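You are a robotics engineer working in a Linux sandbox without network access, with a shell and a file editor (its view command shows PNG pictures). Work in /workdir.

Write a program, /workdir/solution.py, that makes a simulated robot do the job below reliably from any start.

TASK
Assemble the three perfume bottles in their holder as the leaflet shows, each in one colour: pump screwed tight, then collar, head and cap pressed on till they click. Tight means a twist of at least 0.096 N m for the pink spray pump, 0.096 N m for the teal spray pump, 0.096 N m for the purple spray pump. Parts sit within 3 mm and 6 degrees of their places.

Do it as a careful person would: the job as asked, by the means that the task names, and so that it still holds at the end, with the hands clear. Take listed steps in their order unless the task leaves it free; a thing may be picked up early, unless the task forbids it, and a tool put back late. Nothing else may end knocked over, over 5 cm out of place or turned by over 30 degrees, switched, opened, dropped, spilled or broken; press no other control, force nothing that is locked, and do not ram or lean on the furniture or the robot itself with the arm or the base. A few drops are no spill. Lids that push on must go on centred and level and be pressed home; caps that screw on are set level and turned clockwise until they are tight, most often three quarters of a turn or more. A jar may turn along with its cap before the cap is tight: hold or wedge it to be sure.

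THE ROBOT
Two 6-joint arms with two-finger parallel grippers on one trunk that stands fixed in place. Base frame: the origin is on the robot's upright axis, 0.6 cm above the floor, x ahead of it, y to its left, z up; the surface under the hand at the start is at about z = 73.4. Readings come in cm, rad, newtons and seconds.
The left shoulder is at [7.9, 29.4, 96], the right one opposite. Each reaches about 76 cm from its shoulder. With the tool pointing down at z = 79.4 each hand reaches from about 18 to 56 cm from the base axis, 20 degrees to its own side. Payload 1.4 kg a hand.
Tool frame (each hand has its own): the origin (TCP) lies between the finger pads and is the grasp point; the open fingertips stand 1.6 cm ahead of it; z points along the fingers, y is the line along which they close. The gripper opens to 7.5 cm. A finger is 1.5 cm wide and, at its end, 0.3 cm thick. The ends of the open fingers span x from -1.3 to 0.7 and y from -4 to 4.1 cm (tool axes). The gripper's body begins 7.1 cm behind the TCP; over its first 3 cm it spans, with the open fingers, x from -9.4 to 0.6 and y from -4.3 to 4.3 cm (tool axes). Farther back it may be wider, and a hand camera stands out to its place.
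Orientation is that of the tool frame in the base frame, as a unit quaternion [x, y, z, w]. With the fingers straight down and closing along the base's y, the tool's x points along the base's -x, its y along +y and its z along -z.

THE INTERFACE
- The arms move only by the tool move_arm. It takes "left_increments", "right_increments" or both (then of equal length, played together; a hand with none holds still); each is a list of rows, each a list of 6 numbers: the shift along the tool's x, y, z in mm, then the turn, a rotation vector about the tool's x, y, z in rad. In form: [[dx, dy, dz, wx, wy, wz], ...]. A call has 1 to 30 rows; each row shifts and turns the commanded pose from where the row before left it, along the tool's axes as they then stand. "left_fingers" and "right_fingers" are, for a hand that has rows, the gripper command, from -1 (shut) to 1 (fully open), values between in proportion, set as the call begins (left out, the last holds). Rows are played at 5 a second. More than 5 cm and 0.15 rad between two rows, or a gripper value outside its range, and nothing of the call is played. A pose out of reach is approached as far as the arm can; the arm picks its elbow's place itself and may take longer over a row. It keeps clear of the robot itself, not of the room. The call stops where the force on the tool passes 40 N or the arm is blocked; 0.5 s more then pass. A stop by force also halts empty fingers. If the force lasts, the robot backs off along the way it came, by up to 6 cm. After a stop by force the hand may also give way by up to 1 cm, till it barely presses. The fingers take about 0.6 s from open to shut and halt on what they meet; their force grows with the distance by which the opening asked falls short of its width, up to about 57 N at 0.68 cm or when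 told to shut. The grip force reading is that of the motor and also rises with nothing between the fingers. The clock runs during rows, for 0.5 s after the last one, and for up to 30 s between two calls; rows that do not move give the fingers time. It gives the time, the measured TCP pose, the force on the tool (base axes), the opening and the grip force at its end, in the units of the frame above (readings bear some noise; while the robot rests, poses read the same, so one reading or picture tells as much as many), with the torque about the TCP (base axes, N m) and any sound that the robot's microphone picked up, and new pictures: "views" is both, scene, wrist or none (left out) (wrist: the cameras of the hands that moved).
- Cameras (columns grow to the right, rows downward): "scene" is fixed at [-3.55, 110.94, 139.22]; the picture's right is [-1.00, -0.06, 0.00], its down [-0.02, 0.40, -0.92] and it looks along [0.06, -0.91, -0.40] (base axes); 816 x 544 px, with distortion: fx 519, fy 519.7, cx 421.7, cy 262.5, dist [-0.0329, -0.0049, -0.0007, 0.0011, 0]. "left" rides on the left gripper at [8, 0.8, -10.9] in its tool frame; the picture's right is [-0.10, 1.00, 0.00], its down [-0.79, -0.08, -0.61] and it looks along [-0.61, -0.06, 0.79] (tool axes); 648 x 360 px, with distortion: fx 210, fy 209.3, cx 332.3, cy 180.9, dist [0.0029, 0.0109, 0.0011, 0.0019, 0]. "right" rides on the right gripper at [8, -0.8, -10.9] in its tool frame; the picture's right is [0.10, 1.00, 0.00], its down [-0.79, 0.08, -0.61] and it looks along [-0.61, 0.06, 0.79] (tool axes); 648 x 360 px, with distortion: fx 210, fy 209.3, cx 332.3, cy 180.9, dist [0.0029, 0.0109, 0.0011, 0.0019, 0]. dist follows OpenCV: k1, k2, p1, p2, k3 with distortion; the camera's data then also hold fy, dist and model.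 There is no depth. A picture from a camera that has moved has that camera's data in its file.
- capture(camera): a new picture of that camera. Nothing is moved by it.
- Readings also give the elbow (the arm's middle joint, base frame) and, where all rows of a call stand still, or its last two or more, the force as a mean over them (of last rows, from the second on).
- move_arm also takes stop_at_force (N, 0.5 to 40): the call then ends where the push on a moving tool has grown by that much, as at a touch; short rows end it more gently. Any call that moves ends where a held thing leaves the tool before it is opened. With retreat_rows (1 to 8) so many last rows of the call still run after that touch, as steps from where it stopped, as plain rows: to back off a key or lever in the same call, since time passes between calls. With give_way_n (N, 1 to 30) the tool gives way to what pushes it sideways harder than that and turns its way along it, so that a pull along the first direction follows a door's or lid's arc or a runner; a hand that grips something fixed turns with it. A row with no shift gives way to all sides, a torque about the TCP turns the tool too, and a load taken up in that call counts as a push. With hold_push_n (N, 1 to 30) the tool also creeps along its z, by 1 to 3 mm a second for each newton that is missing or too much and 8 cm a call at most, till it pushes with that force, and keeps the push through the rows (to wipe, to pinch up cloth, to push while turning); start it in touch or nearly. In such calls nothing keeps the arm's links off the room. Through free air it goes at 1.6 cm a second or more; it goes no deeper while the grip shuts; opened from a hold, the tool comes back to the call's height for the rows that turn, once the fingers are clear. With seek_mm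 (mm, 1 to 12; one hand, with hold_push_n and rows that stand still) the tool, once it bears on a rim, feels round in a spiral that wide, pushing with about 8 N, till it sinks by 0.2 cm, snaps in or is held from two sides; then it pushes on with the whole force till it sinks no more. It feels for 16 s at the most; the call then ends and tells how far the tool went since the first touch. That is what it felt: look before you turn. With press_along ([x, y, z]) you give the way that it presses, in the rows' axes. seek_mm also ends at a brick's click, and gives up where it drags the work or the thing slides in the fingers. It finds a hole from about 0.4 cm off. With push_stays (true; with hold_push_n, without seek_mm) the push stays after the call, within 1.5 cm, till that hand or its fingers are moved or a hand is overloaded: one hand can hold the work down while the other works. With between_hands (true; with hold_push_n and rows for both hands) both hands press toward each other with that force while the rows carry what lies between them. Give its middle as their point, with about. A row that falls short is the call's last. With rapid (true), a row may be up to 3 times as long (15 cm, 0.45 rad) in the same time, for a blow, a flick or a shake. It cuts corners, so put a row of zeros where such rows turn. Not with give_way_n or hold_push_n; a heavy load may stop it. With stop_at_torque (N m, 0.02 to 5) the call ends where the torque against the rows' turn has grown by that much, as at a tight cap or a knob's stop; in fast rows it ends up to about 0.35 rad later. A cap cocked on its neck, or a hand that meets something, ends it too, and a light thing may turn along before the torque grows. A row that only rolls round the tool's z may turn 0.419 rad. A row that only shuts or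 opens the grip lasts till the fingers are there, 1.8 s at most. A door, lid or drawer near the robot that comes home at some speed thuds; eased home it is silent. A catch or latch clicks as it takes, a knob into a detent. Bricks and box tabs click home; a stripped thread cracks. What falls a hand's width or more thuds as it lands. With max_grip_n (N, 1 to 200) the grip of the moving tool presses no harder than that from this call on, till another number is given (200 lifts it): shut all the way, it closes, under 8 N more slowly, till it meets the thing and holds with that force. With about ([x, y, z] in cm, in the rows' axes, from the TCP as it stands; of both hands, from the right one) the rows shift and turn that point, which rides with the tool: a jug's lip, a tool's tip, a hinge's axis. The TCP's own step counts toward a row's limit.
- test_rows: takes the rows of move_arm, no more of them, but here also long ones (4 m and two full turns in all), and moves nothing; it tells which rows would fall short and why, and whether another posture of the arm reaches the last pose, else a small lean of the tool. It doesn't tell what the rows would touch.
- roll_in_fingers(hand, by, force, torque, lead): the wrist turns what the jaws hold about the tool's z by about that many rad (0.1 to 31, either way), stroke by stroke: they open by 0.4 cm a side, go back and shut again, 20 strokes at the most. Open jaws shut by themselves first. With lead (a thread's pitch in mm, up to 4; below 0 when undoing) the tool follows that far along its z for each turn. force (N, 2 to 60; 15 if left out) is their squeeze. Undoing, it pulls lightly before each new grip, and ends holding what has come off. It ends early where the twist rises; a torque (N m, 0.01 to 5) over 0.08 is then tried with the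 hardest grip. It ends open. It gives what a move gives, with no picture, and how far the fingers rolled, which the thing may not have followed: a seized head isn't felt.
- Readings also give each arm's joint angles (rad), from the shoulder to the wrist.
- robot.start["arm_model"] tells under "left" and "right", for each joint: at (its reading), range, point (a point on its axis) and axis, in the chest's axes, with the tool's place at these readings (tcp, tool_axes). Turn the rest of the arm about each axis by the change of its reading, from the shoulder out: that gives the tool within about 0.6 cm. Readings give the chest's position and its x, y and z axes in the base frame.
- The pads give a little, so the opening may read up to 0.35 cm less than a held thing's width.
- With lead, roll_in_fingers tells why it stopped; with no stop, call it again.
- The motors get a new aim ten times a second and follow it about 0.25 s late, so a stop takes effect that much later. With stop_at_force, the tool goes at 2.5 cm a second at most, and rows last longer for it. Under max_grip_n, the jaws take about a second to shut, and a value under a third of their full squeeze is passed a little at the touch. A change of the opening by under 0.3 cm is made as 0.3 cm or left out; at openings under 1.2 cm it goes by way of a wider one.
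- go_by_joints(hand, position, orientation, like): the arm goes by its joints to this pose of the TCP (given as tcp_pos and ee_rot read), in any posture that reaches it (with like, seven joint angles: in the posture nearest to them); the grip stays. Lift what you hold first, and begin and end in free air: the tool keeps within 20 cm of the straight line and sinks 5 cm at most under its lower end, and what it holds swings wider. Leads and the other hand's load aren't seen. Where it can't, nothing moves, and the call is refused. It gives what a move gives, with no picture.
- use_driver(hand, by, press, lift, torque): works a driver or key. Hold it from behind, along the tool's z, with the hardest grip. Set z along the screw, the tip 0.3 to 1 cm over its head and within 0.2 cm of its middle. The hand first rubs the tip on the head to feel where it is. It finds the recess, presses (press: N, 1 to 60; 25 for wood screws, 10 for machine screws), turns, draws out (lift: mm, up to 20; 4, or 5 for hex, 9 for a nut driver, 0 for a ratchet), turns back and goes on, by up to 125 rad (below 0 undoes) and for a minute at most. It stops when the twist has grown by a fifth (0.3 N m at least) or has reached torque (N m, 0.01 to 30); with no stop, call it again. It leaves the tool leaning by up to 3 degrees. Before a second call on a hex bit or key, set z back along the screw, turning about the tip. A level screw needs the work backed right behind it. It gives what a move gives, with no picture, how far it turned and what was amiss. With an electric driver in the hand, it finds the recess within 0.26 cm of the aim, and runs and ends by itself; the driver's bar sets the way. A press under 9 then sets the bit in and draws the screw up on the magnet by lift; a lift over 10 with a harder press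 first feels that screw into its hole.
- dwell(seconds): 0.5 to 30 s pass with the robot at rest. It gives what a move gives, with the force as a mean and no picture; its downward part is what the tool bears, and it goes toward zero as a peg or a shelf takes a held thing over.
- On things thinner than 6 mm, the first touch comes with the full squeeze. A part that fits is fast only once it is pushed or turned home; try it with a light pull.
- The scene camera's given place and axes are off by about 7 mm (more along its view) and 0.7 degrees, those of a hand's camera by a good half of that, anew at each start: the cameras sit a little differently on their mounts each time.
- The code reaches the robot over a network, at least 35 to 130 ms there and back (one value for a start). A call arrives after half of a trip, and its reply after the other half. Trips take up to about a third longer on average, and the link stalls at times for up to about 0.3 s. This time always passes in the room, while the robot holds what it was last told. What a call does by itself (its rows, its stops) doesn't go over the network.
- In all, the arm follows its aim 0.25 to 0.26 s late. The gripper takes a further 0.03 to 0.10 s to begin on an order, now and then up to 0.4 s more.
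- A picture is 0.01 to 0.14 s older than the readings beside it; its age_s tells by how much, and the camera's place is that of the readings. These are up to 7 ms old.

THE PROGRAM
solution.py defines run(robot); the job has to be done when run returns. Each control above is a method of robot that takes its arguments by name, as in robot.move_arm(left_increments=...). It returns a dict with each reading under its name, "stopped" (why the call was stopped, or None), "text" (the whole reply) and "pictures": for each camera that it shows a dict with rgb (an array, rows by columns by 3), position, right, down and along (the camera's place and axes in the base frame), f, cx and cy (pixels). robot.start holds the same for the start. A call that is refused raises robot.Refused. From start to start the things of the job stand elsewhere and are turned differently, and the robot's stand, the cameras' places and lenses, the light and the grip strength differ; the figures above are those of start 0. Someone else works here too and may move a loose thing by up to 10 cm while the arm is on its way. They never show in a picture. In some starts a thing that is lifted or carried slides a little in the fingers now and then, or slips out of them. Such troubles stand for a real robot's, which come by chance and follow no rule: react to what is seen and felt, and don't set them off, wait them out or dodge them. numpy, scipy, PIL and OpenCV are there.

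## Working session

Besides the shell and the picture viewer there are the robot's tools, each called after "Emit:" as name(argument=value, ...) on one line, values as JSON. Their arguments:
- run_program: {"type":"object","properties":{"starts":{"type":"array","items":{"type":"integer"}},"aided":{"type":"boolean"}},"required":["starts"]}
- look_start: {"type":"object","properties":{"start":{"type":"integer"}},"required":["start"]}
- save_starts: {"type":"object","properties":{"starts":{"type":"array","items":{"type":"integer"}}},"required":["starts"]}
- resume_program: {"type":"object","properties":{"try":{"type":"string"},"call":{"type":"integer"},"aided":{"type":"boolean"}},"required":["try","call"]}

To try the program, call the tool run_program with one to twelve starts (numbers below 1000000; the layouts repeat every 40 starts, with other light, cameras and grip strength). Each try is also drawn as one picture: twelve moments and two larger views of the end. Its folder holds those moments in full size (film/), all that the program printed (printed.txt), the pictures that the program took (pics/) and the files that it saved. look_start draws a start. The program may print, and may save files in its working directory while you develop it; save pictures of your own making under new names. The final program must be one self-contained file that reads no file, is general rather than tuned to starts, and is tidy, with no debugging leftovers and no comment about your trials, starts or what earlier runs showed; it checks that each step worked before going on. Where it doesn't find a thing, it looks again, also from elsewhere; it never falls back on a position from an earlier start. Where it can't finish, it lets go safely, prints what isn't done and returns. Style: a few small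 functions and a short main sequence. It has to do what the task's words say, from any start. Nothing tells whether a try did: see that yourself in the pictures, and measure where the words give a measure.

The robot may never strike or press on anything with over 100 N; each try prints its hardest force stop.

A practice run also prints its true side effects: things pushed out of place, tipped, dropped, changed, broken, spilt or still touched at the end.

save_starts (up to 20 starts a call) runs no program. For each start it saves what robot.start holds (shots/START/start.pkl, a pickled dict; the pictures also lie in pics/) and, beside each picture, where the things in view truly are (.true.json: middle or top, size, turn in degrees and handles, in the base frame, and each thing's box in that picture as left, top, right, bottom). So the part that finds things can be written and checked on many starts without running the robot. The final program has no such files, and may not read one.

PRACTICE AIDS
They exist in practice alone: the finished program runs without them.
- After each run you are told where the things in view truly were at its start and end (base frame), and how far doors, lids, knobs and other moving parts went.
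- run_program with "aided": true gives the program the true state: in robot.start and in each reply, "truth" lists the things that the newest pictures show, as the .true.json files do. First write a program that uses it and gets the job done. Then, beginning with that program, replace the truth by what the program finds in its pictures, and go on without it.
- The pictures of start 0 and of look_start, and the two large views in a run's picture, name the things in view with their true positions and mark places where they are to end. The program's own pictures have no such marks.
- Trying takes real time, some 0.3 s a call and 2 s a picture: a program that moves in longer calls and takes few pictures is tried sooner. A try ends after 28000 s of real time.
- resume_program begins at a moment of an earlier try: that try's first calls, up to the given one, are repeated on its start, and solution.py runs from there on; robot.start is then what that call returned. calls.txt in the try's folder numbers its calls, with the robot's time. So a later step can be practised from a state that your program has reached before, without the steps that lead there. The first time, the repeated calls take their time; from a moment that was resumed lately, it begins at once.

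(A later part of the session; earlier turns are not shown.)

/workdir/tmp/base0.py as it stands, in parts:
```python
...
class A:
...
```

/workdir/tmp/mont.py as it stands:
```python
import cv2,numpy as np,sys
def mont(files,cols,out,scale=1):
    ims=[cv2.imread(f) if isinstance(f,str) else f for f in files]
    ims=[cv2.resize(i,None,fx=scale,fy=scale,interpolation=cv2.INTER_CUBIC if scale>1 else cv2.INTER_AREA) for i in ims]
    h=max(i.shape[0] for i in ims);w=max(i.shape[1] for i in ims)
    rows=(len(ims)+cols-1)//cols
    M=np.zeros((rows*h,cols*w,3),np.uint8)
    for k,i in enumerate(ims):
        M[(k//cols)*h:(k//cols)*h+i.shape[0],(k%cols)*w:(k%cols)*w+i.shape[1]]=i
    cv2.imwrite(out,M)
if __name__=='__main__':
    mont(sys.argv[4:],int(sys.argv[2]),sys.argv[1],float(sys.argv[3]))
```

View /workdir/tmp/a.png

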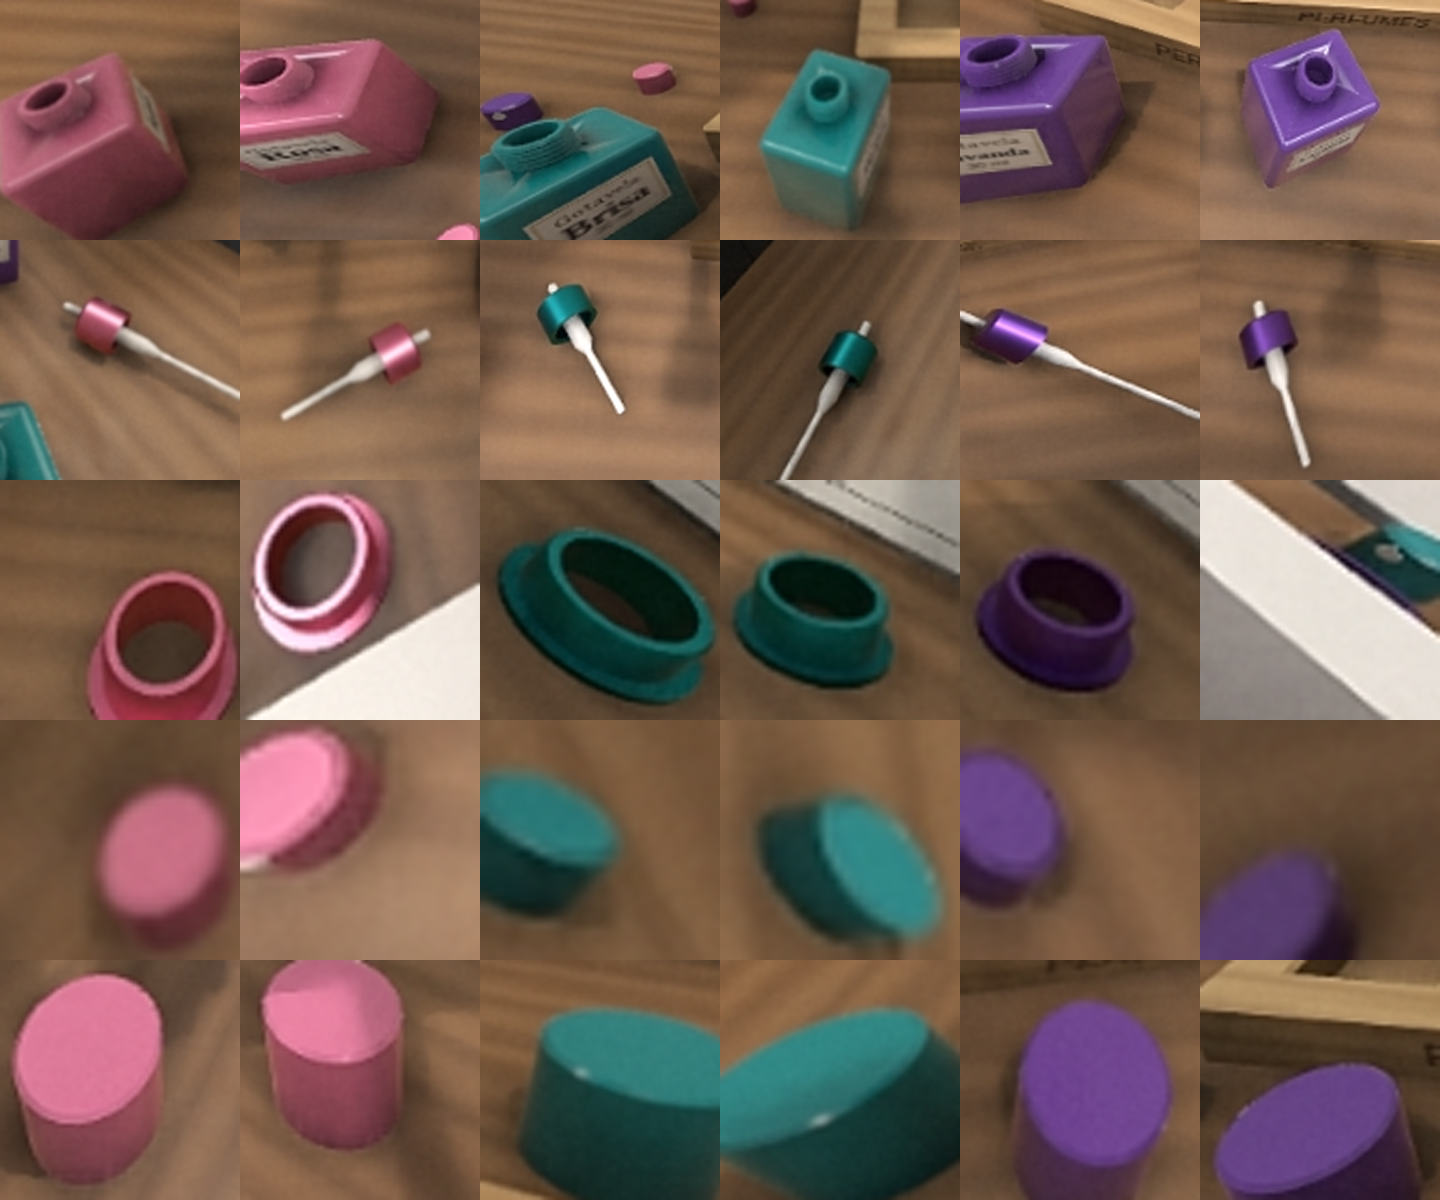

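```bash
cd /workdir; python3 -c "import matplotlib; print(matplotlib.__version__)"; cat > tmp/col.py <<'E'
import cv2,sys,pickle,numpy as np
sys.path.insert(0,'tmp')
from mont import mont
np.set_printoptions(precision=2,suppress=True)
def chroma(rgb):
    l=np.log(cv2.GaussianBlur(rgb.astype('f4'),(0,0),.7)+6)
    return np.stack([l[...,0]-l[...,1],l[...,2]-l[...,1]],-1)
H=np.zeros((3,400,400));G=[]
for s in range(40):
    d=pickle.load(open(f'shots/{s}/start.pkl','rb'))
    for h in('left','right'):
        rgb=d['pictures'][h]['rgb'];c=chroma(rgb)
        g=c[305:345,230:400].reshape(-1,2).mean(0)
        a=c[:170].reshape(-1,2);b=a-g
        w=np.median(a[(b[:,0]>.15)&(b[:,1]<-.1)],0)
        G.append(np.r_[g,w-g,rgb[305:345,230:400].mean()])
        for k,o in enumerate((0,g,w-[.33,-.33])):
            H[k]+=np.histogram2d(*(a-o).T,bins=400,range=[[-2.5,1.5],[-2,2]])[0]
print(np.percentile(G,[0,10,50,90,100],axis=0))
ims=[]
for k in range(3):
    i=cv2.applyColorMap((np.log1p(H[k])/np.log1p(H[k].max())*255).astype('u1'),cv2.COLORMAP_TURBO)
    for v in range(0,400,50): i[v,::4]=255;i[::4,v]=255
    ims.append(i)
mont(ims,3,'tmp/a.png',1.2)
st,L=pickle.load(open('runs/004_start26/log.pkl','rb'))
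for o in L[1:12]:
    rgb=o['pictures']['left']['rgb'];print(chroma(rgb)[305:345,230:400].reshape(-1,2).mean(0),rgb.mean((0,1)))
ims=[L[n]['pictures'][L[n]['hand']]['rgb'][100:300,130:520,::-1] for n in (38,42,46,85,89,93)]
mont(ims,3,'tmp/b.png',1.5)
E
python3 tmp/col.py
```

```text
[[-0.09 -0.16  0.22 -0.32 24.65]
 [-0.   -0.1   0.22 -0.29 36.27]
 [ 0.04 -0.05  0.24 -0.26 46.09]
 [ 0.09  0.    0.25 -0.24 57.58]
 [ 0.14  0.08  0.27 -0.22 72.27]]
[ 0.07 -0.03] [127.78 114.59 103.97]
[ 0.04 -0.02] [143.39 124.41 111.68]
[ 0.07 -0.03] [132.99 122.45 114.54]
[ 0.05 -0.01] [123.77 110.83 100.93]
[ 0.04 -0.02] [147.77 130.24 118.05]
[ 0.04 -0.01] [142.2  121.17 108.13]
[ 0.03 -0.01] [120.34 104.1   92.08]
[ 0.03 -0.01] [139.89 116.39 102.41]
[ 0.04 -0.01] [128.75 116.3  107.47]
[ 0.02 -0.01] [138.98 120.24 106.94]
[ 0.03 -0.  ] [126.3  107.22  92.67]Traceback (most recent call last):
  File "<string>", line 1, in <module>
    import matplotlib; print(matplotlib.__version__)
    ^^^^^^^^^^^^^^^^^
ModuleNotFoundError: No module named 'matplotlib'
```

View /workdir/tmp/a.png

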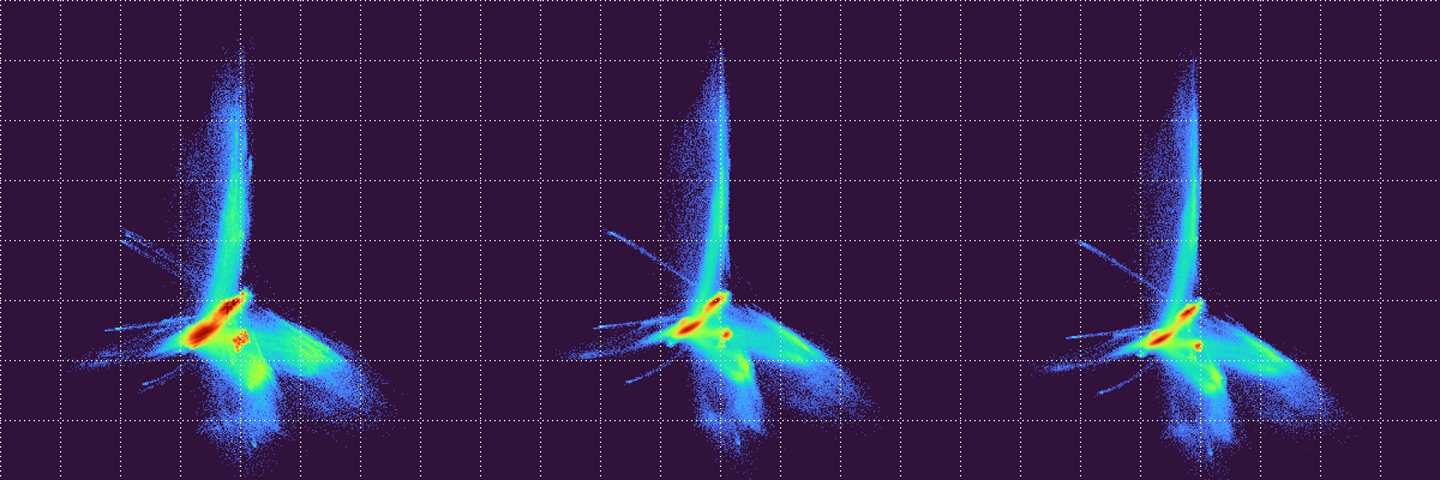

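View /workdir/tmp/b.png

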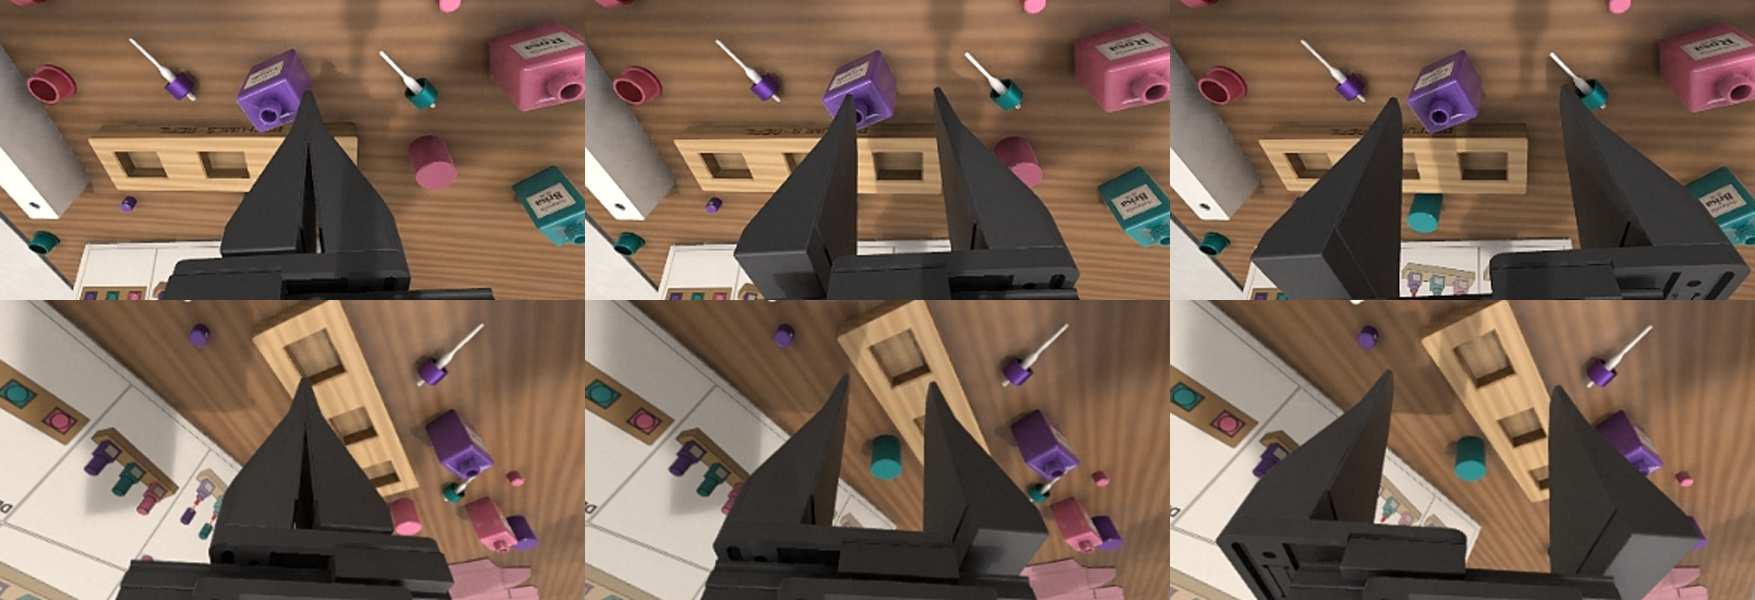

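```bash
cd /workdir; cat > tmp/ba.py <<'E'
import cv2,sys,pickle,numpy as np
sys.path.insert(0,'/workdir/tmp')
from mont import mont
from scipy.optimize import least_squares
np.set_printoptions(precision=3,suppress=True,linewidth=160)
def rv(v): return cv2.Rodrigues(np.asarray(v,float))[0]
def lg(R): return cv2.Rodrigues(R)[0].ravel()
def T(p=(0,0,0),R=np.eye(3)):
    M=np.eye(4);M[:3,:3]=R;M[:3,3]=p;return M
def ap(M,P): return P@M[:3,:3].T+M[:3,3]
inv=np.linalg.inv
def proj(c,q):
    x=q[...,0]/q[...,2];y=q[...,1]/q[...,2];r=x*x+y*y;k1,k2,p1,p2,_=c['dist'];r=np.minimum(r,4)
    d=1+k1*r+k2*r*r
    return np.stack([c['f']*(x*d+2*p1*x*y+p2*(r+2*x*x))+c['cx'],c['fy']*(y*d+p1*(r+2*y*y)+2*p2*x*y)+c['cy']],-1)
AN=np.linspace(0,2*np.pi,40,endpoint=False)+.0785
def ring(r,z): return np.c_[r*np.cos(AN),r*np.sin(AN),0*AN+z]
def rrect(a,b,r,z): return ring(r,z)+np.c_[np.sign(np.cos(AN))*(a-r),np.sign(np.sin(AN))*(b-r),0*AN]
D0=dict(ba=2.1,bb=1.7,br=.3,bh=5.1,bn=.8,bt=6.2,fr=1.05,f0=4.6,f1=6.0,cr=1.65,ch=.2,cw=1.35,ct=1.7,hr=.7,hh=1.3,kr=1.65,kh=3.6,Ha=13,Hb=3.7,Hh=2.,Hs=8.5,Pa=2.3,Pb=1.9)
def shape(kind,D):
    V=np.vstack
    if kind=='bottle':
        a,b,r,h=D['ba'],D['bb'],D['br'],D['bh']
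        return [V([rrect(a-e,b-e,r-e,z) for e,z in((.1,0),(0,.1),(0,h-r),(.3*r,h-.3*r),(.9*r,h))]),V([ring(D['bn'],h),ring(D['bn'],D['bt']-.1),ring(D['bn']-.08,D['bt'])])]
    if kind=='pump': return [V([ring(D['fr'],D['f0']),ring(D['fr'],D['f1'])])]
    if kind=='collar': return [V([ring(D['cr'],0),ring(D['cr'],D['ch'])]),V([ring(D['cw'],0),ring(D['cw'],D['ct'])])]
    if kind=='head': return [V([ring(D['hr'],0),ring(D['hr'],D['hh']-.06),ring(D['hr']-.06,D['hh'])])]
    if kind=='cap': return [V([ring(D['kr'],0),ring(D['kr'],D['kh']-.08),ring(D['kr']-.08,D['kh'])])]
    if kind=='holder':
        S=np.array([[1,1,0],[1,-1,0],[-1,-1,0],[-1,1,0]])
        return [S*[D['Hb'],D['Ha'],0]+[0,0,D['Hh']]]+[S*[D['Pb'],D['Pa'],0]+[0,k*D['Hs'],D['Hh']] for k in(-1,0,1)]
def prep(c):
    f=c['rgb'].astype('f4');l=np.log(cv2.GaussianBlur(f,(0,0),.7)+6)
    a=l[...,0]-l[...,1];b=l[...,2]-l[...,1];a-=a[305:345,230:400].mean();b-=b[305:345,230:400].mean()
    c['f4']=f;c['lum']=np.log(f[...,:2].mean(2)+6)
    c['m']=dict(pink=(a>.36)&(b>-.04)&(b<.75*a),purple=(b>.2)&(a>.1)&(b>.9*a),teal=(a<-.17)&(b>a*.6-.1),holder=(b<-.22)&(a<-.6*b))
    c['m']={k:v.astype('f4') for k,v in c['m'].items()}
    c['grip']=cv2.dilate(((np.hypot(a,b)<.1)&(l[...,1]<l[305:345,230:400,1].mean()+.5)).astype('f4'),np.ones((1,1)))
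    c['grip']=cv2.dilate(cv2.erode(c['grip'],np.ones((3,3))),np.ones((9,9)));c['grip'][:150]=0
def samp(im,u): return cv2.remap(im,u[...,0].astype('f4'),u[...,1].astype('f4'),cv2.INTER_LINEAR,borderMode=cv2.BORDER_REPLICATE)
MODE=0;GAM=1
def edges(c,Tc,o,D,rad):
    S=shape(o['kind'],D);M=inv(Tc)@o['T'];Q=[ap(M,s) for s in S]
    if min(q[:,2].min() for q in Q)<3: return
    U=[proj(c,q) for q in Q];H=[cv2.convexHull(u.astype('f4'),returnPoints=False).ravel() for u in U]
    I=[];off=0
    for k,(u,h) in enumerate(zip(U,H)):
        h2=np.roll(h,-1);ln=np.linalg.norm(u[h2]-u[h],axis=1);cs=np.r_[0,np.cumsum(ln)]
        s=np.arange(0,cs[-1],max(2,cs[-1]/100));j=np.searchsorted(cs,s,'right')-1;t=(s-cs[j])/ln[j]
        p=u[h[j]]*(1-t[:,None])+u[h2[j]]*t[:,None];ok=np.ones(len(s),bool)
        if o['kind']!='holder':
          for m in range(len(U)):
            if m!=k: ok&=np.array([cv2.pointPolygonTest(U[m][H[m]].astype('f4'),tuple(x),True)<-1.5 for x in p])
        else: ok&=(t>.1)&(t<.9)
        I.append(np.c_[h[j]+off,h2[j]+off,t,0*t+k][ok]);off+=len(u)
    I=np.vstack(I);Q=np.vstack(Q);i,j,t=I[:,0].astype(int),I[:,1].astype(int),I[:,2:3]
    q=Q[i]*(1-t)+Q[j]*t;u=proj(c,q);d=proj(c,q+.01*(Q[j]-Q[i]))-u;d/=np.linalg.norm(d,axis=1)[:,None];n=np.c_[d[:,1],-d[:,0]]
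    ok=(u>5).all(1)&(u<[642,354]).all(1)
    if not ok.any(): return
    s=np.arange(-rad,rad+.01,.5);P=lambda e,s:u[:,None]+(e[:,None]+s)[...,None]*n[:,None];z=np.zeros(len(u))
    if o['kind']=='holder':
        n[I[:,3]>0]*=-1
        g=samp(c['lum'],P(z-.7,s))-samp(c['lum'],P(z+.7,s));g=g*samp(c['m']['holder'],P(z-2,s));k=g.argmax(1);ok&=g.max(1)>.07;e=s[k]
    else:
        m=c['m'][o['col']];g=sum(samp(m,P(z-x,s))-samp(m,P(z+x,s)) for x in(.5,1.5,2.5));ok&=g.max(1)>2.2;e=s[(g-.02*abs(s)).argmax(1)]
    for _ in range(2):
        pr=(samp(c['f4'],P(e,np.arange(-2,2.01,.5)))/255)**GAM;ci=pr[:,:2].mean(1);co=pr[:,-2:].mean(1);w=ci-co
        if MODE==1 and o['kind']!='holder':
            mm=ci+co;w=w-.8*mm*(w*mm).sum(1)[:,None]/(mm*mm).sum(1)[:,None]
        al=np.clip(np.einsum('nkc,nc->nk',pr-co[:,None],w)/(((ci-co)*w).sum(1)[:,None]+1e-9),-.2,1.2)
        e=e+al[:,1:-1].sum(1)*.5-1.75
    ok&=samp(c['grip'],P(e,np.zeros(1)))[:,0]<.1
    if ok.sum()<8: return
    return dict(i=i[ok],j=j[ok],t=t[ok],n=n[ok],u=(u+e[:,None]*n)[ok],o=o,con=np.log(ci.sum(1)/co.sum(1))[ok]/GAM)
def res(c,Tc,E,D,To=None):
    S=np.vstack(shape(E['o']['kind'],D)) if 'P' not in E or E['D'] is not D else None
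    P=E['P'] if S is None else S[E['i']]*(1-E['t'])+S[E['j']]*E['t']
    if 'P' not in E: E['P']=P;E['D']=D
    return ((E['u']-proj(c,ap(inv(Tc)@(E['o']['T'] if To is None else To),P)))*E['n']).sum(1)
def load(run):
    st,L=pickle.load(open(run+'/log.pkl','rb'));TT={}
    for o in L:
        for t in o.get('truth',[]):TT[t['name']]=t
    O=[]
    for n,t in TT.items():
        k=n.split()[-1]
        if k in('bottle','collar','head','cap'):
            O.append(dict(kind=k,col=n.split()[0],T=T(np.array(t['centre'])-[0,0,t['size'][2]/2],rv([0,0,np.radians(t['yaw'])]))))
    z=np.mean([o['T'][2,3] for o in O])
    for o in O:o['T'][2,3]=z;o['T0']=o['T'].copy()
    C=[]
    for o in L:
        if o['tag']=='cal':
            c=o['pictures'][o['hand']];prep(c);c['o']=o;U,_,V=np.linalg.svd(np.array([c['right'],c['down'],c['along']]).T);c['T0']=T(c['position'],U@V);C.append(c)
    return st,O,C,z
def pert(M,x): return T(M[:3,3]+x[:3],rv(x[3:])@M[:3,:3])
def pnp(c,O,D,rads):
    for rad in rads:
        Es=[e for e in(edges(c,c['T'],o,D,rad) for o in O) if e]
        if not Es: return
        x=least_squares(lambda x:np.concatenate([res(c,pert(c['T'],x),E,D) for E in Es]+[x[:3]*8,x[3:]*50]),np.zeros(6),loss='cauchy',f_scale=rad/4,max_nfev=5).x
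        c['T']=pert(c['T'],x)
def ba(O,C,D,rad,free):
    n=6*len(C)+3*len(O)+len(free);A=np.eye(n)*1e-3;b=np.zeros(n);R=[]
    for ic,c in enumerate(C):
        c['E']=[]
        for io,o in enumerate(O):
            E=edges(c,c['T'],o,D,rad)
            if not E: continue
            r=res(c,c['T'],E,D);J=[];idx=[];E['r']=r;c['E'].append(E)
            for k in range(6): J.append(res(c,pert(c['T'],np.eye(6)[k]*1e-4),E,D));idx.append(6*ic+k)
            for m,k in enumerate((0,1,5)):
                if k<5 or o['kind'] in('bottle','holder'): J.append(res(c,c['T'],E,D,pert(o['T'],np.eye(6)[k]*1e-4)));idx.append(6*len(C)+3*io+m)
            for m,k in enumerate(free):
                if k[0] in dict(bottle='b',collar='c',head='h',cap='k',holder='HP')[o['kind']]: J.append(res(c,c['T'],E,{**D,k:D[k]+1e-4}));idx.append(n-len(free)+m)
            J=(np.array(J)-r).T/1e-4;w=1/(1+(r/(rad/6))**2)**2
            A[np.ix_(idx,idx)]+=J.T@(J*w[:,None]);b[idx]-=J.T@(w*r);R.append(r)
    for io,o in enumerate(O):
        if 'T0' in o:
            for m in(0,1):k=6*len(C)+3*io+m;A[k,k]+=3000;b[k]+=3000*(o['T0'][m,3]-o['T'][m,3])
    x=np.linalg.solve(A,b);S=inv(A)
    for ic,c in enumerate(C):c['T']=pert(c['T'],x[6*ic:6*ic+6]);c['A']=A[6*ic:6*ic+6,6*ic:6*ic+6]
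    for io,o in enumerate(O):y=x[6*len(C)+3*io:];o['T']=pert(o['T'],np.array([y[0],y[1],0,0,0,y[2]]))
    D=dict(D)
    for m,k in enumerate(free):D[k]+=x[n-len(free)+m]
    R=np.concatenate(R);print(rad,len(R),np.median(abs(R))*1.48,end='; ')
    return D
def draw(c,O,D,sc=2):
    im=cv2.resize(c['rgb'][...,::-1],None,fx=sc,fy=sc,interpolation=cv2.INTER_CUBIC)
    for E in c['E']:
        for u,r in zip(E['u'],E['r']): cv2.circle(im,tuple(np.round((u+.5)*sc-.5).astype(int)),1,(0,255,0) if abs(r)<.5 else (0,0,255),-1)
    return im
if __name__=='__main__':
  for run in sys.argv[1:]:
    st,O,C,z=load(run);D=dict(D0)
    cen=np.array([ap(o['T'],np.vstack(shape(o['kind'],D)).mean(0)) for o in O])
    for h in('left','right'):
        Ch=[c for c in C if c['o']['hand']==h]
        for c in Ch:c['dt']={k:cv2.distanceTransform((m<.5).astype('u1'),2,3) for k,m in c['m'].items()}
        def cam(c,x):
            t=np.array(c['o'][h+'_tcp_pos']);return T(t)@T(R=rv(x))@T(-t)@c['T0']
        def cost(x):
            s=0
            for c in Ch[::3]:
                u=proj(c,ap(inv(cam(c,x)),cen))
                s+=sum(min(c['dt'][o['col']][int(v[1]),int(v[0])],8) if 0<v[0]<647 and 0<v[1]<359 else 3 for o,v in zip(O,u))
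            return s
        g=np.radians(np.arange(-6,6.1,1.5));x=min(([a,b,d] for a in g for b in g for d in g),key=cost);print(h,np.degrees(x))
        for c in Ch:c['T']=cam(c,x);pnp(c,O,D,(12,12,8,8,5,3));del c['dt']
    X,Y=np.meshgrid(np.arange(25,65,.2),np.arange(-35,35,.2),indexing='ij');acc=0;cnt=1e-3
    for c in C:
        q=ap(inv(c['T']),np.stack([X,Y,0*X+z+2],-1));u=proj(c,q);ok=(u[...,0]>0)&(u[...,0]<647)&(u[...,1]>0)&(u[...,1]<170)&(q[...,2]>1)
        acc=acc+samp(c['m']['holder'],u)*ok;cnt=cnt+ok
    n,lab,stt,_=cv2.connectedComponentsWithStats((acc/cnt>.6).astype('u1'));m=lab==1+stt[1:,4].argmax()
    (x,y),(a,b),an=cv2.minAreaRect(np.c_[X[m],Y[m]].astype('f4'));print(x,y,a,b,an)
    O.append(dict(kind='holder',T=T([x,y,z],rv([0,0,np.radians(an if a<b else an-90)]))))
    for rad in(6,6,4,3,2,2): D=ba(O,C,D,rad,[k for k in D if k[0] in'HP' or k in('bh','bn','cw') or rad<3])
    print({k:round(float(v),3) for k,v in D.items()})
    pickle.dump((st,O,C,z,D),open(run+'/ba.pkl','wb'))
    mont([draw(C[k],O,D,1.5) for k in(3,11,45,60)],2,'/workdir/tmp/a.png')
E
time python3 tmp/ba.py runs/004_start26 runs/004_start29
```

```text
left [-1.5  3.   0. ]Traceback (most recent call last):
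  File "/workdir/tmp/ba.py", line 149, in <module>
    for c in Ch:c['T']=cam(c,x);pnp(c,O,D,(12,12,8,8,5,3));del c['dt']
                                ~~~^^^^^^^^^^^^^^^^^^^^^^^
  File "/workdir/tmp/ba.py", line 99, in pnp
    Es=[e for e in(edges(c,c['T'],o,D,rad) for o in O) if e]
                  ^^^^^^^^^^^^^^^^^^^^^^^^^^^^^^^^^^^^
  File "/workdir/tmp/ba.py", line 99, in <genexpr>
    Es=[e for e in(edges(c,c['T'],o,D,rad) for o in O) if e]
                   ~~~~~^^^^^^^^^^^^^^^^^^
  File "/workdir/tmp/ba.py", line 49, in edges
    s=np.arange(0,cs[-1],max(2,cs[-1]/100));j=np.searchsorted(cs,s,'right')-1;t=(s-cs[j])/ln[j]
                                                                                          ~~^^^
IndexError: index 44 is out of bounds for axis 0 with size 44

real	0m3.140s
user	0m2.593s
sys	0m0.694s
```

```bash
cd /workdir; sed -i 's/s=np.arange(0,cs\[-1\],/s=np.arange(0,cs[-1]-.01,/' tmp/ba.py; export OMP_NUM_THREADS=1; time python3 tmp/ba.py runs/004_start26 runs/004_start29 2>&1 | tail
```

```text
left [-1.5  3.   0. ]
right [-4.5 -3.   3. ]
40.759464263916016 -2.9432449340820312 24.626968383789062 4.504533767700195 80.5378189086914
6 25549 0.7478913497924312; 6 26307 0.5439786100388241; 4 24801 0.4425733184814014; 3 23898 0.40934753894806813; 2 22622 0.37292467594146056; 2 22582 0.33553938865662813; {'ba': 2.074, 'bb': 1.674, 'br': 0.253, 'bh': 5.193, 'bn': 0.653, 'bt': 6.153, 'fr': 1.05, 'f0': 4.6, 'f1': 6.0, 'cr': 1.642, 'ch': 0.252, 'cw': 1.291, 'ct': 1.64, 'hr': 0.686, 'hh': 1.272, 'kr': 1.634, 'kh': 3.591, 'Ha': 12.55, 'Hb': 3.605, 'Hh': 2.085, 'Hs': 8.504, 'Pa': 2.193, 'Pb': 1.634}
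left [ 0.  -1.5  0. ]
right [ 3.  -4.5 -3. ]
41.6402473449707 -2.9378042221069336 24.692489624023438 6.692152500152588 83.6598129272461
6 35435 0.7532904529571695; 6 35510 0.4618250679969873; 4 34900 0.4158495044708774; 3 34388 0.4039474654197752; 2 33633 0.3864910650252936; 2 33495 0.353876791000398; {'ba': 2.078, 'bb': 1.682, 'br': 0.283, 'bh': 5.217, 'bn': 0.692, 'bt': 6.163, 'fr': 1.05, 'f0': 4.6, 'f1': 6.0, 'cr': 1.64, 'ch': 0.293, 'cw': 1.305, 'ct': 1.626, 'hr': 0.68, 'hh': 1.283, 'kr': 1.634, 'kh': 3.587, 'Ha': 12.571, 'Hb': 3.53, 'Hh': 2.074, 'Hs': 8.516, 'Pa': 2.185, 'Pb': 1.804}
real	0m37.916s
user	0m35.199s
sys	0m2.694s
```

View /workdir/tmp/a.png

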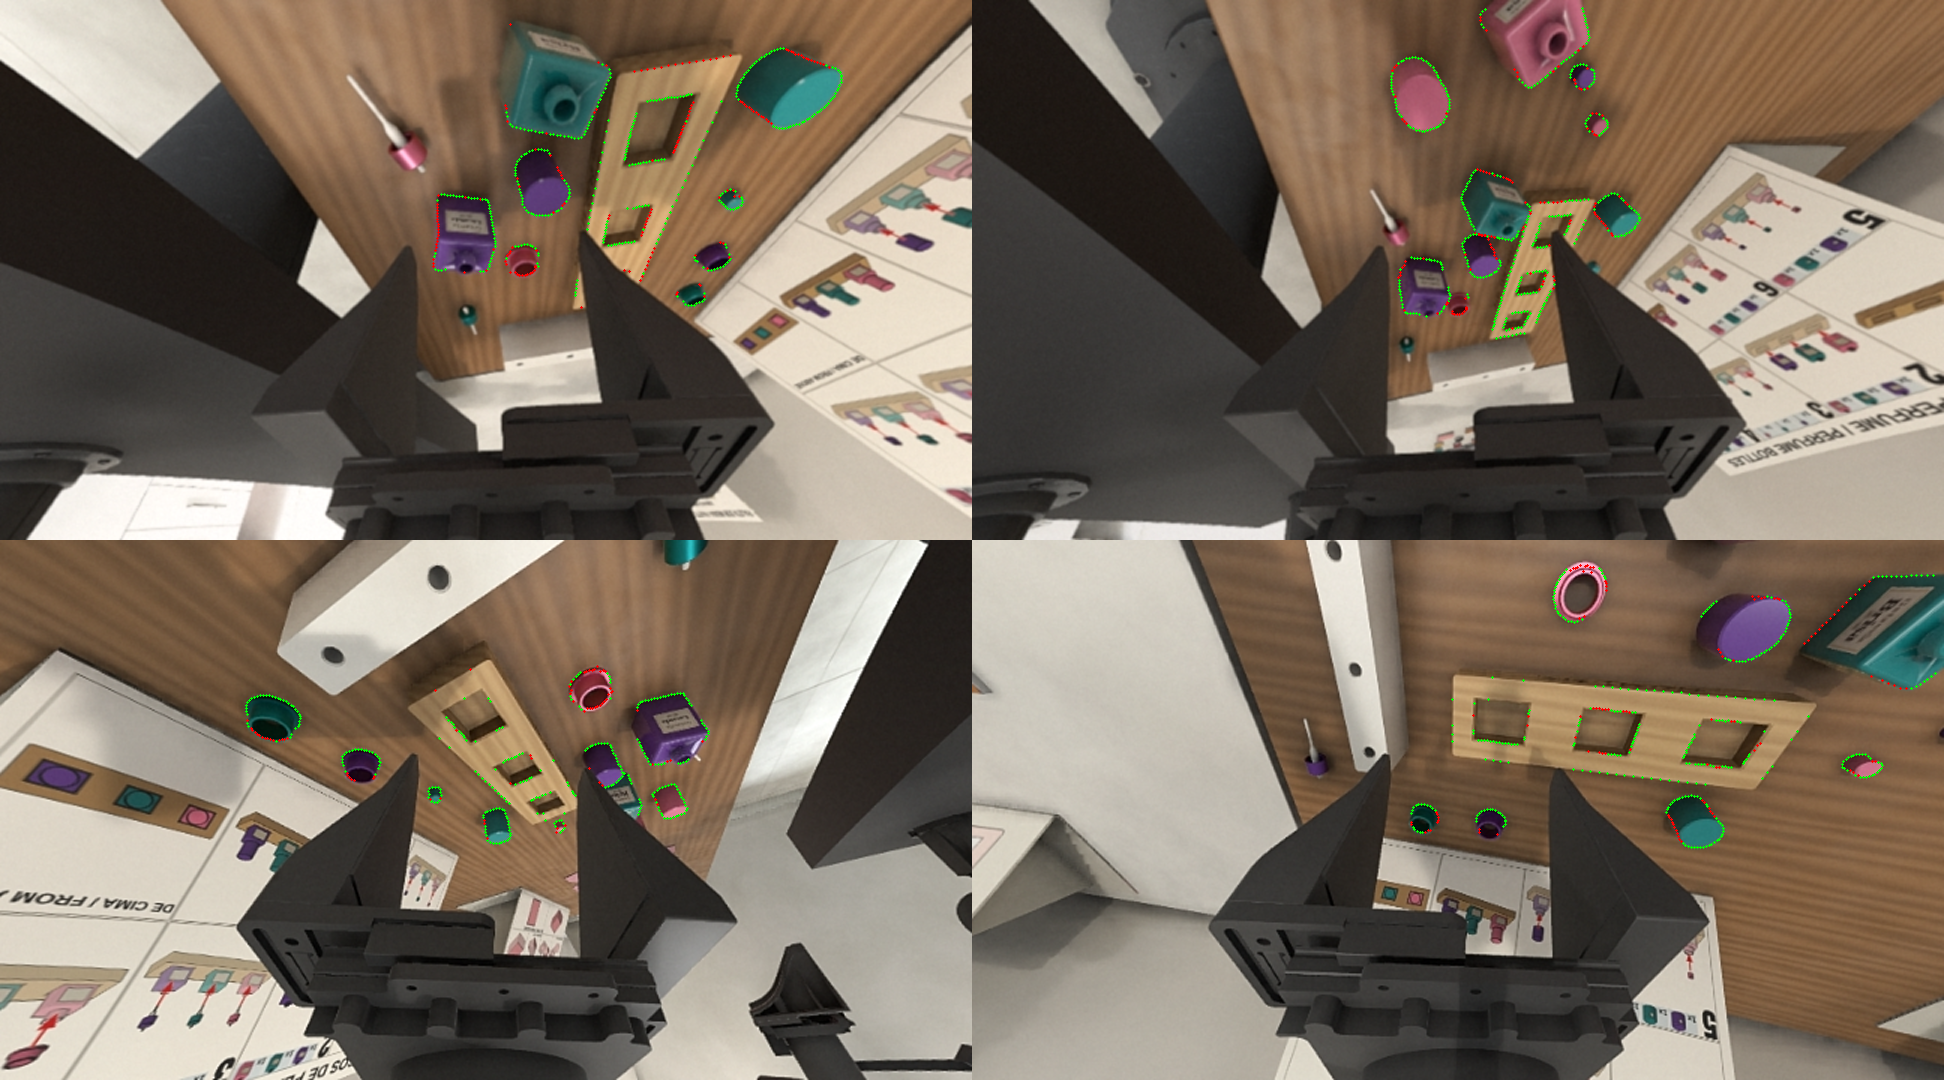

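```bash
cd /workdir; export OMP_NUM_THREADS=1; cat > tmp/ba2.py <<'E'
import ba as B,copy
from ba import *
for mode,gam in((0,1),(1,1),(0,2.2),(1,2.2)):
    st,O,C,z,D=pickle.load(open('runs/004_start29/ba.pkl','rb'));B.MODE=mode;B.GAM=gam
    for rad in(2,2,2):D=ba(O,C,D,rad,list(D))
    print('\n',mode,gam,{k:round(float(v),2) for k,v in D.items()})
    for kind in('bottle','collar','head','cap','holder'):
        r=np.concatenate([E['r'] for c in C for E in c['E'] if E['o']['kind']==kind]);k=np.concatenate([E['con'] for c in C for E in c['E'] if E['o']['kind']==kind])
        ok=abs(r)<1
        print(kind,len(r),round(np.median(abs(r))*1.48,3),np.polyfit(k[ok],r[ok],1),end='|')
    print()
E
python3 tmp/ba2.py
```

```text
2 33390 0.34115523576737117; 2 33275 0.33402562141421216; 2 33165 0.32874190330506153; 
 0 1 {'ba': 2.07, 'bb': 1.67, 'br': 0.27, 'bh': 5.23, 'bn': 0.68, 'bt': 6.16, 'fr': 1.05, 'f0': 4.6, 'f1': 6.0, 'cr': 1.64, 'ch': 0.35, 'cw': 1.33, 'ct': 1.55, 'hr': 0.67, 'hh': 1.29, 'kr': 1.62, 'kh': 3.6, 'Ha': 12.55, 'Hb': 3.53, 'Hh': 2.07, 'Hs': 8.51, 'Pa': 2.18, 'Pb': 1.81}
bottle 8502 0.352 [ 0.191 -0.063]|collar 4368 0.507 [ 0.145 -0.008]|head 3116 0.243 [-0.035 -0.069]|cap 7747 0.286 [ 0.059 -0.086]|holder 9432 0.331 [ 0.225 -0.152]|
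2 33387 0.34855090618135837; 2 33282 0.32151789903640654; 2 33201 0.312597875595111; 
 1 1 {'ba': 2.07, 'bb': 1.67, 'br': 0.28, 'bh': 5.2, 'bn': 0.71, 'bt': 6.14, 'fr': 1.05, 'f0': 4.6, 'f1': 6.0, 'cr': 1.64, 'ch': 0.31, 'cw': 1.32, 'ct': 1.55, 'hr': 0.67, 'hh': 1.27, 'kr': 1.63, 'kh': 3.57, 'Ha': 12.55, 'Hb': 3.53, 'Hh': 2.05, 'Hs': 8.51, 'Pa': 2.18, 'Pb': 1.8}
bottle 8487 0.32 [ 0.272 -0.105]|collar 4447 0.395 [0.16  0.016]|head 3095 0.247 [ 0.061 -0.074]|cap 7735 0.276 [ 0.138 -0.101]|holder 9437 0.335 [ 0.224 -0.151]|
2 33393 0.3978794288635229; 2 33377 0.342842521667428; 2 33336 0.32466478824614514; 
 0 2.2 {'ba': 2.06, 'bb': 1.66, 'br': 0.22, 'bh': 5.24, 'bn': 0.7, 'bt': 6.22, 'fr': 1.05, 'f0': 4.6, 'f1': 6.0, 'cr': 1.64, 'ch': 0.4, 'cw': 1.32, 'ct': 1.64, 'hr': 0.68, 'hh': 1.3, 'kr': 1.62, 'kh': 3.63, 'Ha': 12.54, 'Hb': 3.51, 'Hh': 2.13, 'Hs': 8.51, 'Pa': 2.21, 'Pb': 1.82}
bottle 8448 0.359 [-0.033 -0.063]|collar 4493 0.438 [0.047 0.018]|head 3138 0.269 [-0.235 -0.091]|cap 7744 0.29 [-0.156 -0.071]|holder 9513 0.308 [ 0.027 -0.084]|
2 33393 0.38479328155515097; 2 33352 0.3327955532073827; 2 33323 0.31323549270633966; 
 1 2.2 {'ba': 2.06, 'bb': 1.66, 'br': 0.21, 'bh': 5.22, 'bn': 0.72, 'bt': 6.21, 'fr': 1.05, 'f0': 4.6, 'f1': 6.0, 'cr': 1.64, 'ch': 0.4, 'cw': 1.33, 'ct': 1.64, 'hr': 0.68, 'hh': 1.29, 'kr': 1.62, 'kh': 3.61, 'Ha': 12.54, 'Hb': 3.51, 'Hh': 2.12, 'Hs': 8.51, 'Pa': 2.21, 'Pb': 1.82}
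bottle 8447 0.347 [-0.034 -0.094]|collar 4490 0.399 [0.018 0.026]|head 3134 0.264 [-0.224 -0.087]|cap 7742 0.278 [-0.17  -0.071]|holder 9510 0.309 [ 0.031 -0.087]|
```

```bash
cd /workdir; export OMP_NUM_THREADS=1; cat > tmp/ba3.py <<'E'
import ba as B
from ba import *
B.MODE=1;B.GAM=1.8
for s in(26,29):
    st,O,C,z,D=pickle.load(open(f'runs/004_start{s}/ba.pkl','rb'))
    D.update(Pb=1.82,Pa=2.21,Hb=3.51,ct=1.68,ch=.35)
    for rad in(5,4,3,3,2,2,2,2):D=ba(O,C,D,rad,list(D))
    print('\n',{k:round(float(v),2) for k,v in D.items()})
    pickle.dump((st,O,C,z,D),open(f'runs/004_start{s}/ba.pkl','wb'))
    pickle.dump((st['arm_model'],[dict(T=c['T'],T0=c['T0'],A=c['A'],o={k:v for k,v in c['o'].items() if k!='pictures'}) for c in C]),open(f'tmp/poses{s}.pkl','wb'))
E
python3 tmp/ba3.py
cat > tmp/kin.py <<'E'
from ba import *
JJ=[0,1,3,4,5,6]
def fk(m,q):
    M=np.eye(4);F=[]
    for k,j in enumerate(JJ):
        P=np.array(m['point'][j]);F.append((ap(M,P)+[0,0,96],M[:3,:3]@m['axis'][j]))
        M=M@T(P)@T(R=rv(np.array(m['axis'][j])*(q[k]-m['at'][j])))@T(-P)
    return T([0,0,96])@M@T(m['tcp'],np.array(m['tool_axes']).T),F
from scipy.spatial.transform import Rotation as Rot
for s in(26,29):
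  am,C=pickle.load(open(f'tmp/poses{s}.pkl','rb'))
  for h in('left','right'):
    Ch=[c for c in C if c['o']['hand']==h];m=am[h];qp=np.array(m['at'])[JJ]
    for c in Ch:
        c['q']=np.array(c['o'][h+'_joint angles'])[JJ];c['M'],F=fk(m,c['q']);c['X']=inv(c['M'])@c['T0'];c['L']=np.linalg.cholesky(inv(inv(c['A'])*1.0+np.diag([.02**2]*3+[.001**2]*3))).T
        pts=[F[2][0],F[3][0],F[4][0],ap(c['M'],np.array([-4.4,0,-9]))];ms=[1,.8,.5,.7]
        c['g']=np.array([sum(w*np.cross(p-F[j][0],[0,0,-.098])@F[j][1] for k,(p,w) in enumerate(zip(pts,ms)) if k+2>j) for j in range(6)])
        c['d']=np.tanh((c['q']-qp)/.02);qp=c['q']
        Fw=np.array(c['o'][h+'_ft_force']);Mw=np.array(c['o'][h+'_moment'])
        c['tau']=np.array([(np.cross(c['M'][:3,3]-p,Fw)/100+Mw)@a for p,a in F])
    def err(x,c):
        M=pert(fk(m,c['q']+x[:6]+x[12:18]*c['g']+x[18:24]*c['d']+x[24:30]*(c['q']-[.4,.7,1.5,1,1.57,0])+x[36:42]*np.tanh(c['g']/.02))[0],np.zeros(6))
        b=np.array([6,30*(1 if h=='left' else -1),92])
        M=T(b+x[30:33],rv(x[33:36]))@T(-b)@M@T(x[6:9],rv(x[9:12]))@c['X']
        return np.r_[c['T'][:3,3]-M[:3,3],lg(c['T'][:3,:3]@M[:3,:3].T)]
    G=dict(off=range(6),tool=range(6,12),grav=range(13,17),dir=range(18,24),gain=range(24,30),base=range(30,36),sg=range(39,41))
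    pri=np.array([.03]*6+[1]*3+[.06]*3+[.03]*18+[.3]*3+[.01]*3+[.02]*6)
    print('==',s,h)
    for use in(['tool'],['off','tool'],['off','tool','grav'],['off','tool','dir'],['off','tool','gain'],['off','tool','base'],list(G)):
        idx=[i for u in use for i in G[u]]
        def full(y): x=np.zeros(42);x[idx]=y;return x
        o=least_squares(lambda y:np.concatenate([c['L']@err(full(y),c) for c in Ch]+[y/pri[idx]]),np.zeros(len(idx)),loss='soft_l1',x_scale=pri[idx],max_nfev=25)
        E=np.array([err(full(o.x),c) for c in Ch]);E[:,:3]+=np.cross(E[:,3:],[c['M'][:3,3]-c['T0'][:3,3] for c in Ch])
        print(use,round(o.cost),np.median(abs(E),0)*1.48*[10,10,10,57,57,57])
        if len(use) in(2,7):
            for u in use:print('    ',u,full(o.x)[list(G[u])]*([1,1,1,57,57,57] if u in('tool','base') else 57))
E
python3 tmp/kin.py
```

```text
5 26260 0.39433821916582; 4 25788 0.34115135431290083; 3 25360 0.32782667398457516; 3 26169 0.3383587360382236; 2 25560 0.2969217395782354; 2 25504 0.2884038877487063; 2 25417 0.2813225269317557; 2 25381 0.2775492238998241; 
 {'ba': 2.06, 'bb': 1.65, 'br': 0.21, 'bh': 5.2, 'bn': 0.74, 'bt': 6.22, 'fr': 1.05, 'f0': 4.6, 'f1': 6.0, 'cr': 1.64, 'ch': 0.35, 'cw': 1.31, 'ct': 1.67, 'hr': 0.67, 'hh': 1.28, 'kr': 1.62, 'kh': 3.62, 'Ha': 12.49, 'Hb': 2.95, 'Hh': 2.14, 'Hs': 8.5, 'Pa': 2.22, 'Pb': 1.3}
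5 35129 0.35532545566563584; 4 34557 0.32245465278625474; 3 34002 0.31249907493588475; 3 33967 0.3070809173583952; 2 33308 0.2942207765578992; 2 33271 0.2902526950835703; 2 33250 0.28694437265391187; 2 33262 0.2839487719535912; 
 {'ba': 2.04, 'bb': 1.64, 'br': 0.14, 'bh': 5.19, 'bn': 0.75, 'bt': 6.22, 'fr': 1.05, 'f0': 4.6, 'f1': 6.0, 'cr': 1.64, 'ch': 0.4, 'cw': 1.34, 'ct': 1.62, 'hr': 0.67, 'hh': 1.3, 'kr': 1.61, 'kh': 3.62, 'Ha': 12.5, 'Hb': 3.51, 'Hh': 2.13, 'Hs': 8.5, 'Pa': 2.21, 'Pb': 1.83}
== 26 left
['tool'] 723 [1.138 1.553 1.259 0.815 0.874 0.283]
['off', 'tool'] 236 [0.827 1.13  0.673 0.275 0.196 0.17 ]
     off [-0.627 -0.233  0.967 -1.    -1.615 -0.105]
     tool [ 0.221 -0.21  -0.023  0.213  0.103  0.612]
['off', 'tool', 'grav'] 167 [0.495 0.813 0.529 0.104 0.166 0.174]
['off', 'tool', 'dir'] 172 [0.692 0.53  0.711 0.221 0.246 0.112]
['off', 'tool', 'gain'] 172 [0.728 0.764 0.712 0.098 0.176 0.147]
['off', 'tool', 'base'] 153 [0.439 1.149 0.287 0.154 0.156 0.159]
['off', 'tool', 'grav', 'dir', 'gain', 'base', 'sg'] 72 [0.278 0.324 0.281 0.058 0.089 0.075]
     off [-0.526  0.747 -0.346 -1.042 -2.158 -0.087]
     tool [ 0.18  -0.197  0.221  0.102  0.1    0.529]
     grav [-0.017  0.121  0.303  0.397]
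     dir [-0.122 -0.008 -0.005 -0.017 -0.025 -0.022]
     gain [ 0.002  0.511 -0.041 -0.267 -0.398 -0.026]
     base [ 0.003  0.189 -0.242  0.003 -1.066  0.056]
     sg [0.757 0.019]
== 26 right
['tool'] 1428 [2.582 2.174 1.896 1.136 2.628 0.209]
['off', 'tool'] 420 [1.506 2.132 1.841 0.196 0.329 0.184]
     off [ 0.093  1.523 -1.407  1.49   2.235 -0.485]
     tool [-0.192 -0.056 -0.546 -0.022 -0.338 -2.139]
['off', 'tool', 'grav'] 359 [1.583 1.95  1.028 0.22  0.289 0.187]
['off', 'tool', 'dir'] 333 [1.383 1.185 1.506 0.246 0.252 0.157]
['off', 'tool', 'gain'] 258 [0.963 1.053 0.888 0.214 0.266 0.215]
['off', 'tool', 'base'] 155 [0.839 1.019 0.453 0.129 0.256 0.176]
['off', 'tool', 'grav', 'dir', 'gain', 'base', 'sg'] 61 [0.835 0.416 0.547 0.081 0.183 0.055]
     off [ 0.199  0.386  1.15   1.401  1.753 -0.478]
     tool [-0.104 -0.172 -0.349 -0.072 -0.638 -1.936]
     grav [ 0.035 -0.121  0.908  0.31 ]
     dir [-0.144 -0.014 -0.019 -0.041 -0.036 -0.038]
     gain [ 0.093  0.015 -0.129  0.002 -0.402  0.059]
     base [ 0.966  0.572 -0.233  0.082 -1.311  0.022]
     sg [0.054 0.018]
== 29 left
['tool'] 1491 [2.805 2.659 1.639 0.704 3.232 0.342]
['off', 'tool'] 375 [1.612 1.426 2.006 0.336 0.472 0.252]
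     off [ 1.301 -1.292  1.996 -2.803  2.182  0.15 ]
     tool [-0.089  0.1    0.262 -0.368 -0.062 -0.699]
['off', 'tool', 'grav'] 287 [1.55  1.17  0.705 0.31  0.401 0.233]
['off', 'tool', 'dir'] 289 [1.364 0.99  1.34  0.393 0.396 0.093]
['off', 'tool', 'gain'] 291 [1.483 1.273 0.761 0.301 0.437 0.163]
['off', 'tool', 'base'] 145 [0.492 0.89  0.221 0.165 0.112 0.192]
['off', 'tool', 'grav', 'dir', 'gain', 'base', 'sg'] 58 [0.199 0.332 0.227 0.069 0.096 0.044]
     off [ 0.379  0.489 -0.332 -3.231  1.876  0.011]
     tool [-0.111  0.099  0.506 -0.205 -0.181 -0.132]
     grav [0.099 0.031 0.272 0.265]
     dir [-0.137 -0.015 -0.012 -0.005 -0.036 -0.025]
     gain [ 0.13  -0.251  0.166 -0.087 -0.521  0.004]
     base [-0.802 -0.174 -0.106 -0.319 -1.651 -0.044]
     sg [ 1.352 -0.004]
== 29 right
['tool'] 1003 [2.463 2.301 4.676 0.631 1.595 0.292]
['off', 'tool'] 266 [0.969 1.049 2.09  0.123 0.196 0.179]
     off [ 0.199 -1.477  2.359 -3.02  -0.177  0.698]
     tool [-0.457  0.137 -0.569 -0.12  -0.835  3.538]
['off', 'tool', 'grav'] 163 [0.9   0.832 0.517 0.173 0.201 0.199]
['off', 'tool', 'dir'] 224 [1.008 0.954 1.423 0.117 0.142 0.101]
['off', 'tool', 'gain'] 168 [1.056 0.794 0.756 0.178 0.261 0.173]
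['off', 'tool', 'base'] 130 [0.506 0.902 0.403 0.106 0.107 0.161]
['off', 'tool', 'grav', 'dir', 'gain', 'base', 'sg'] 40 [0.445 0.288 0.226 0.069 0.088 0.045]
     off [-0.101 -1.     1.227 -2.474 -0.43   0.682]
     tool [-0.51   0.175 -0.365 -0.173 -0.867  3.328]
     grav [ 0.13  -0.253  0.94   0.367]
     dir [-0.12  -0.007 -0.011 -0.021 -0.03  -0.041]
     gain [-0.024 -0.561  0.04   0.371 -0.204  0.041]
     base [-0.769 -0.338 -0.064 -0.085 -0.45  -0.011]
     sg [0.127 0.051]
```

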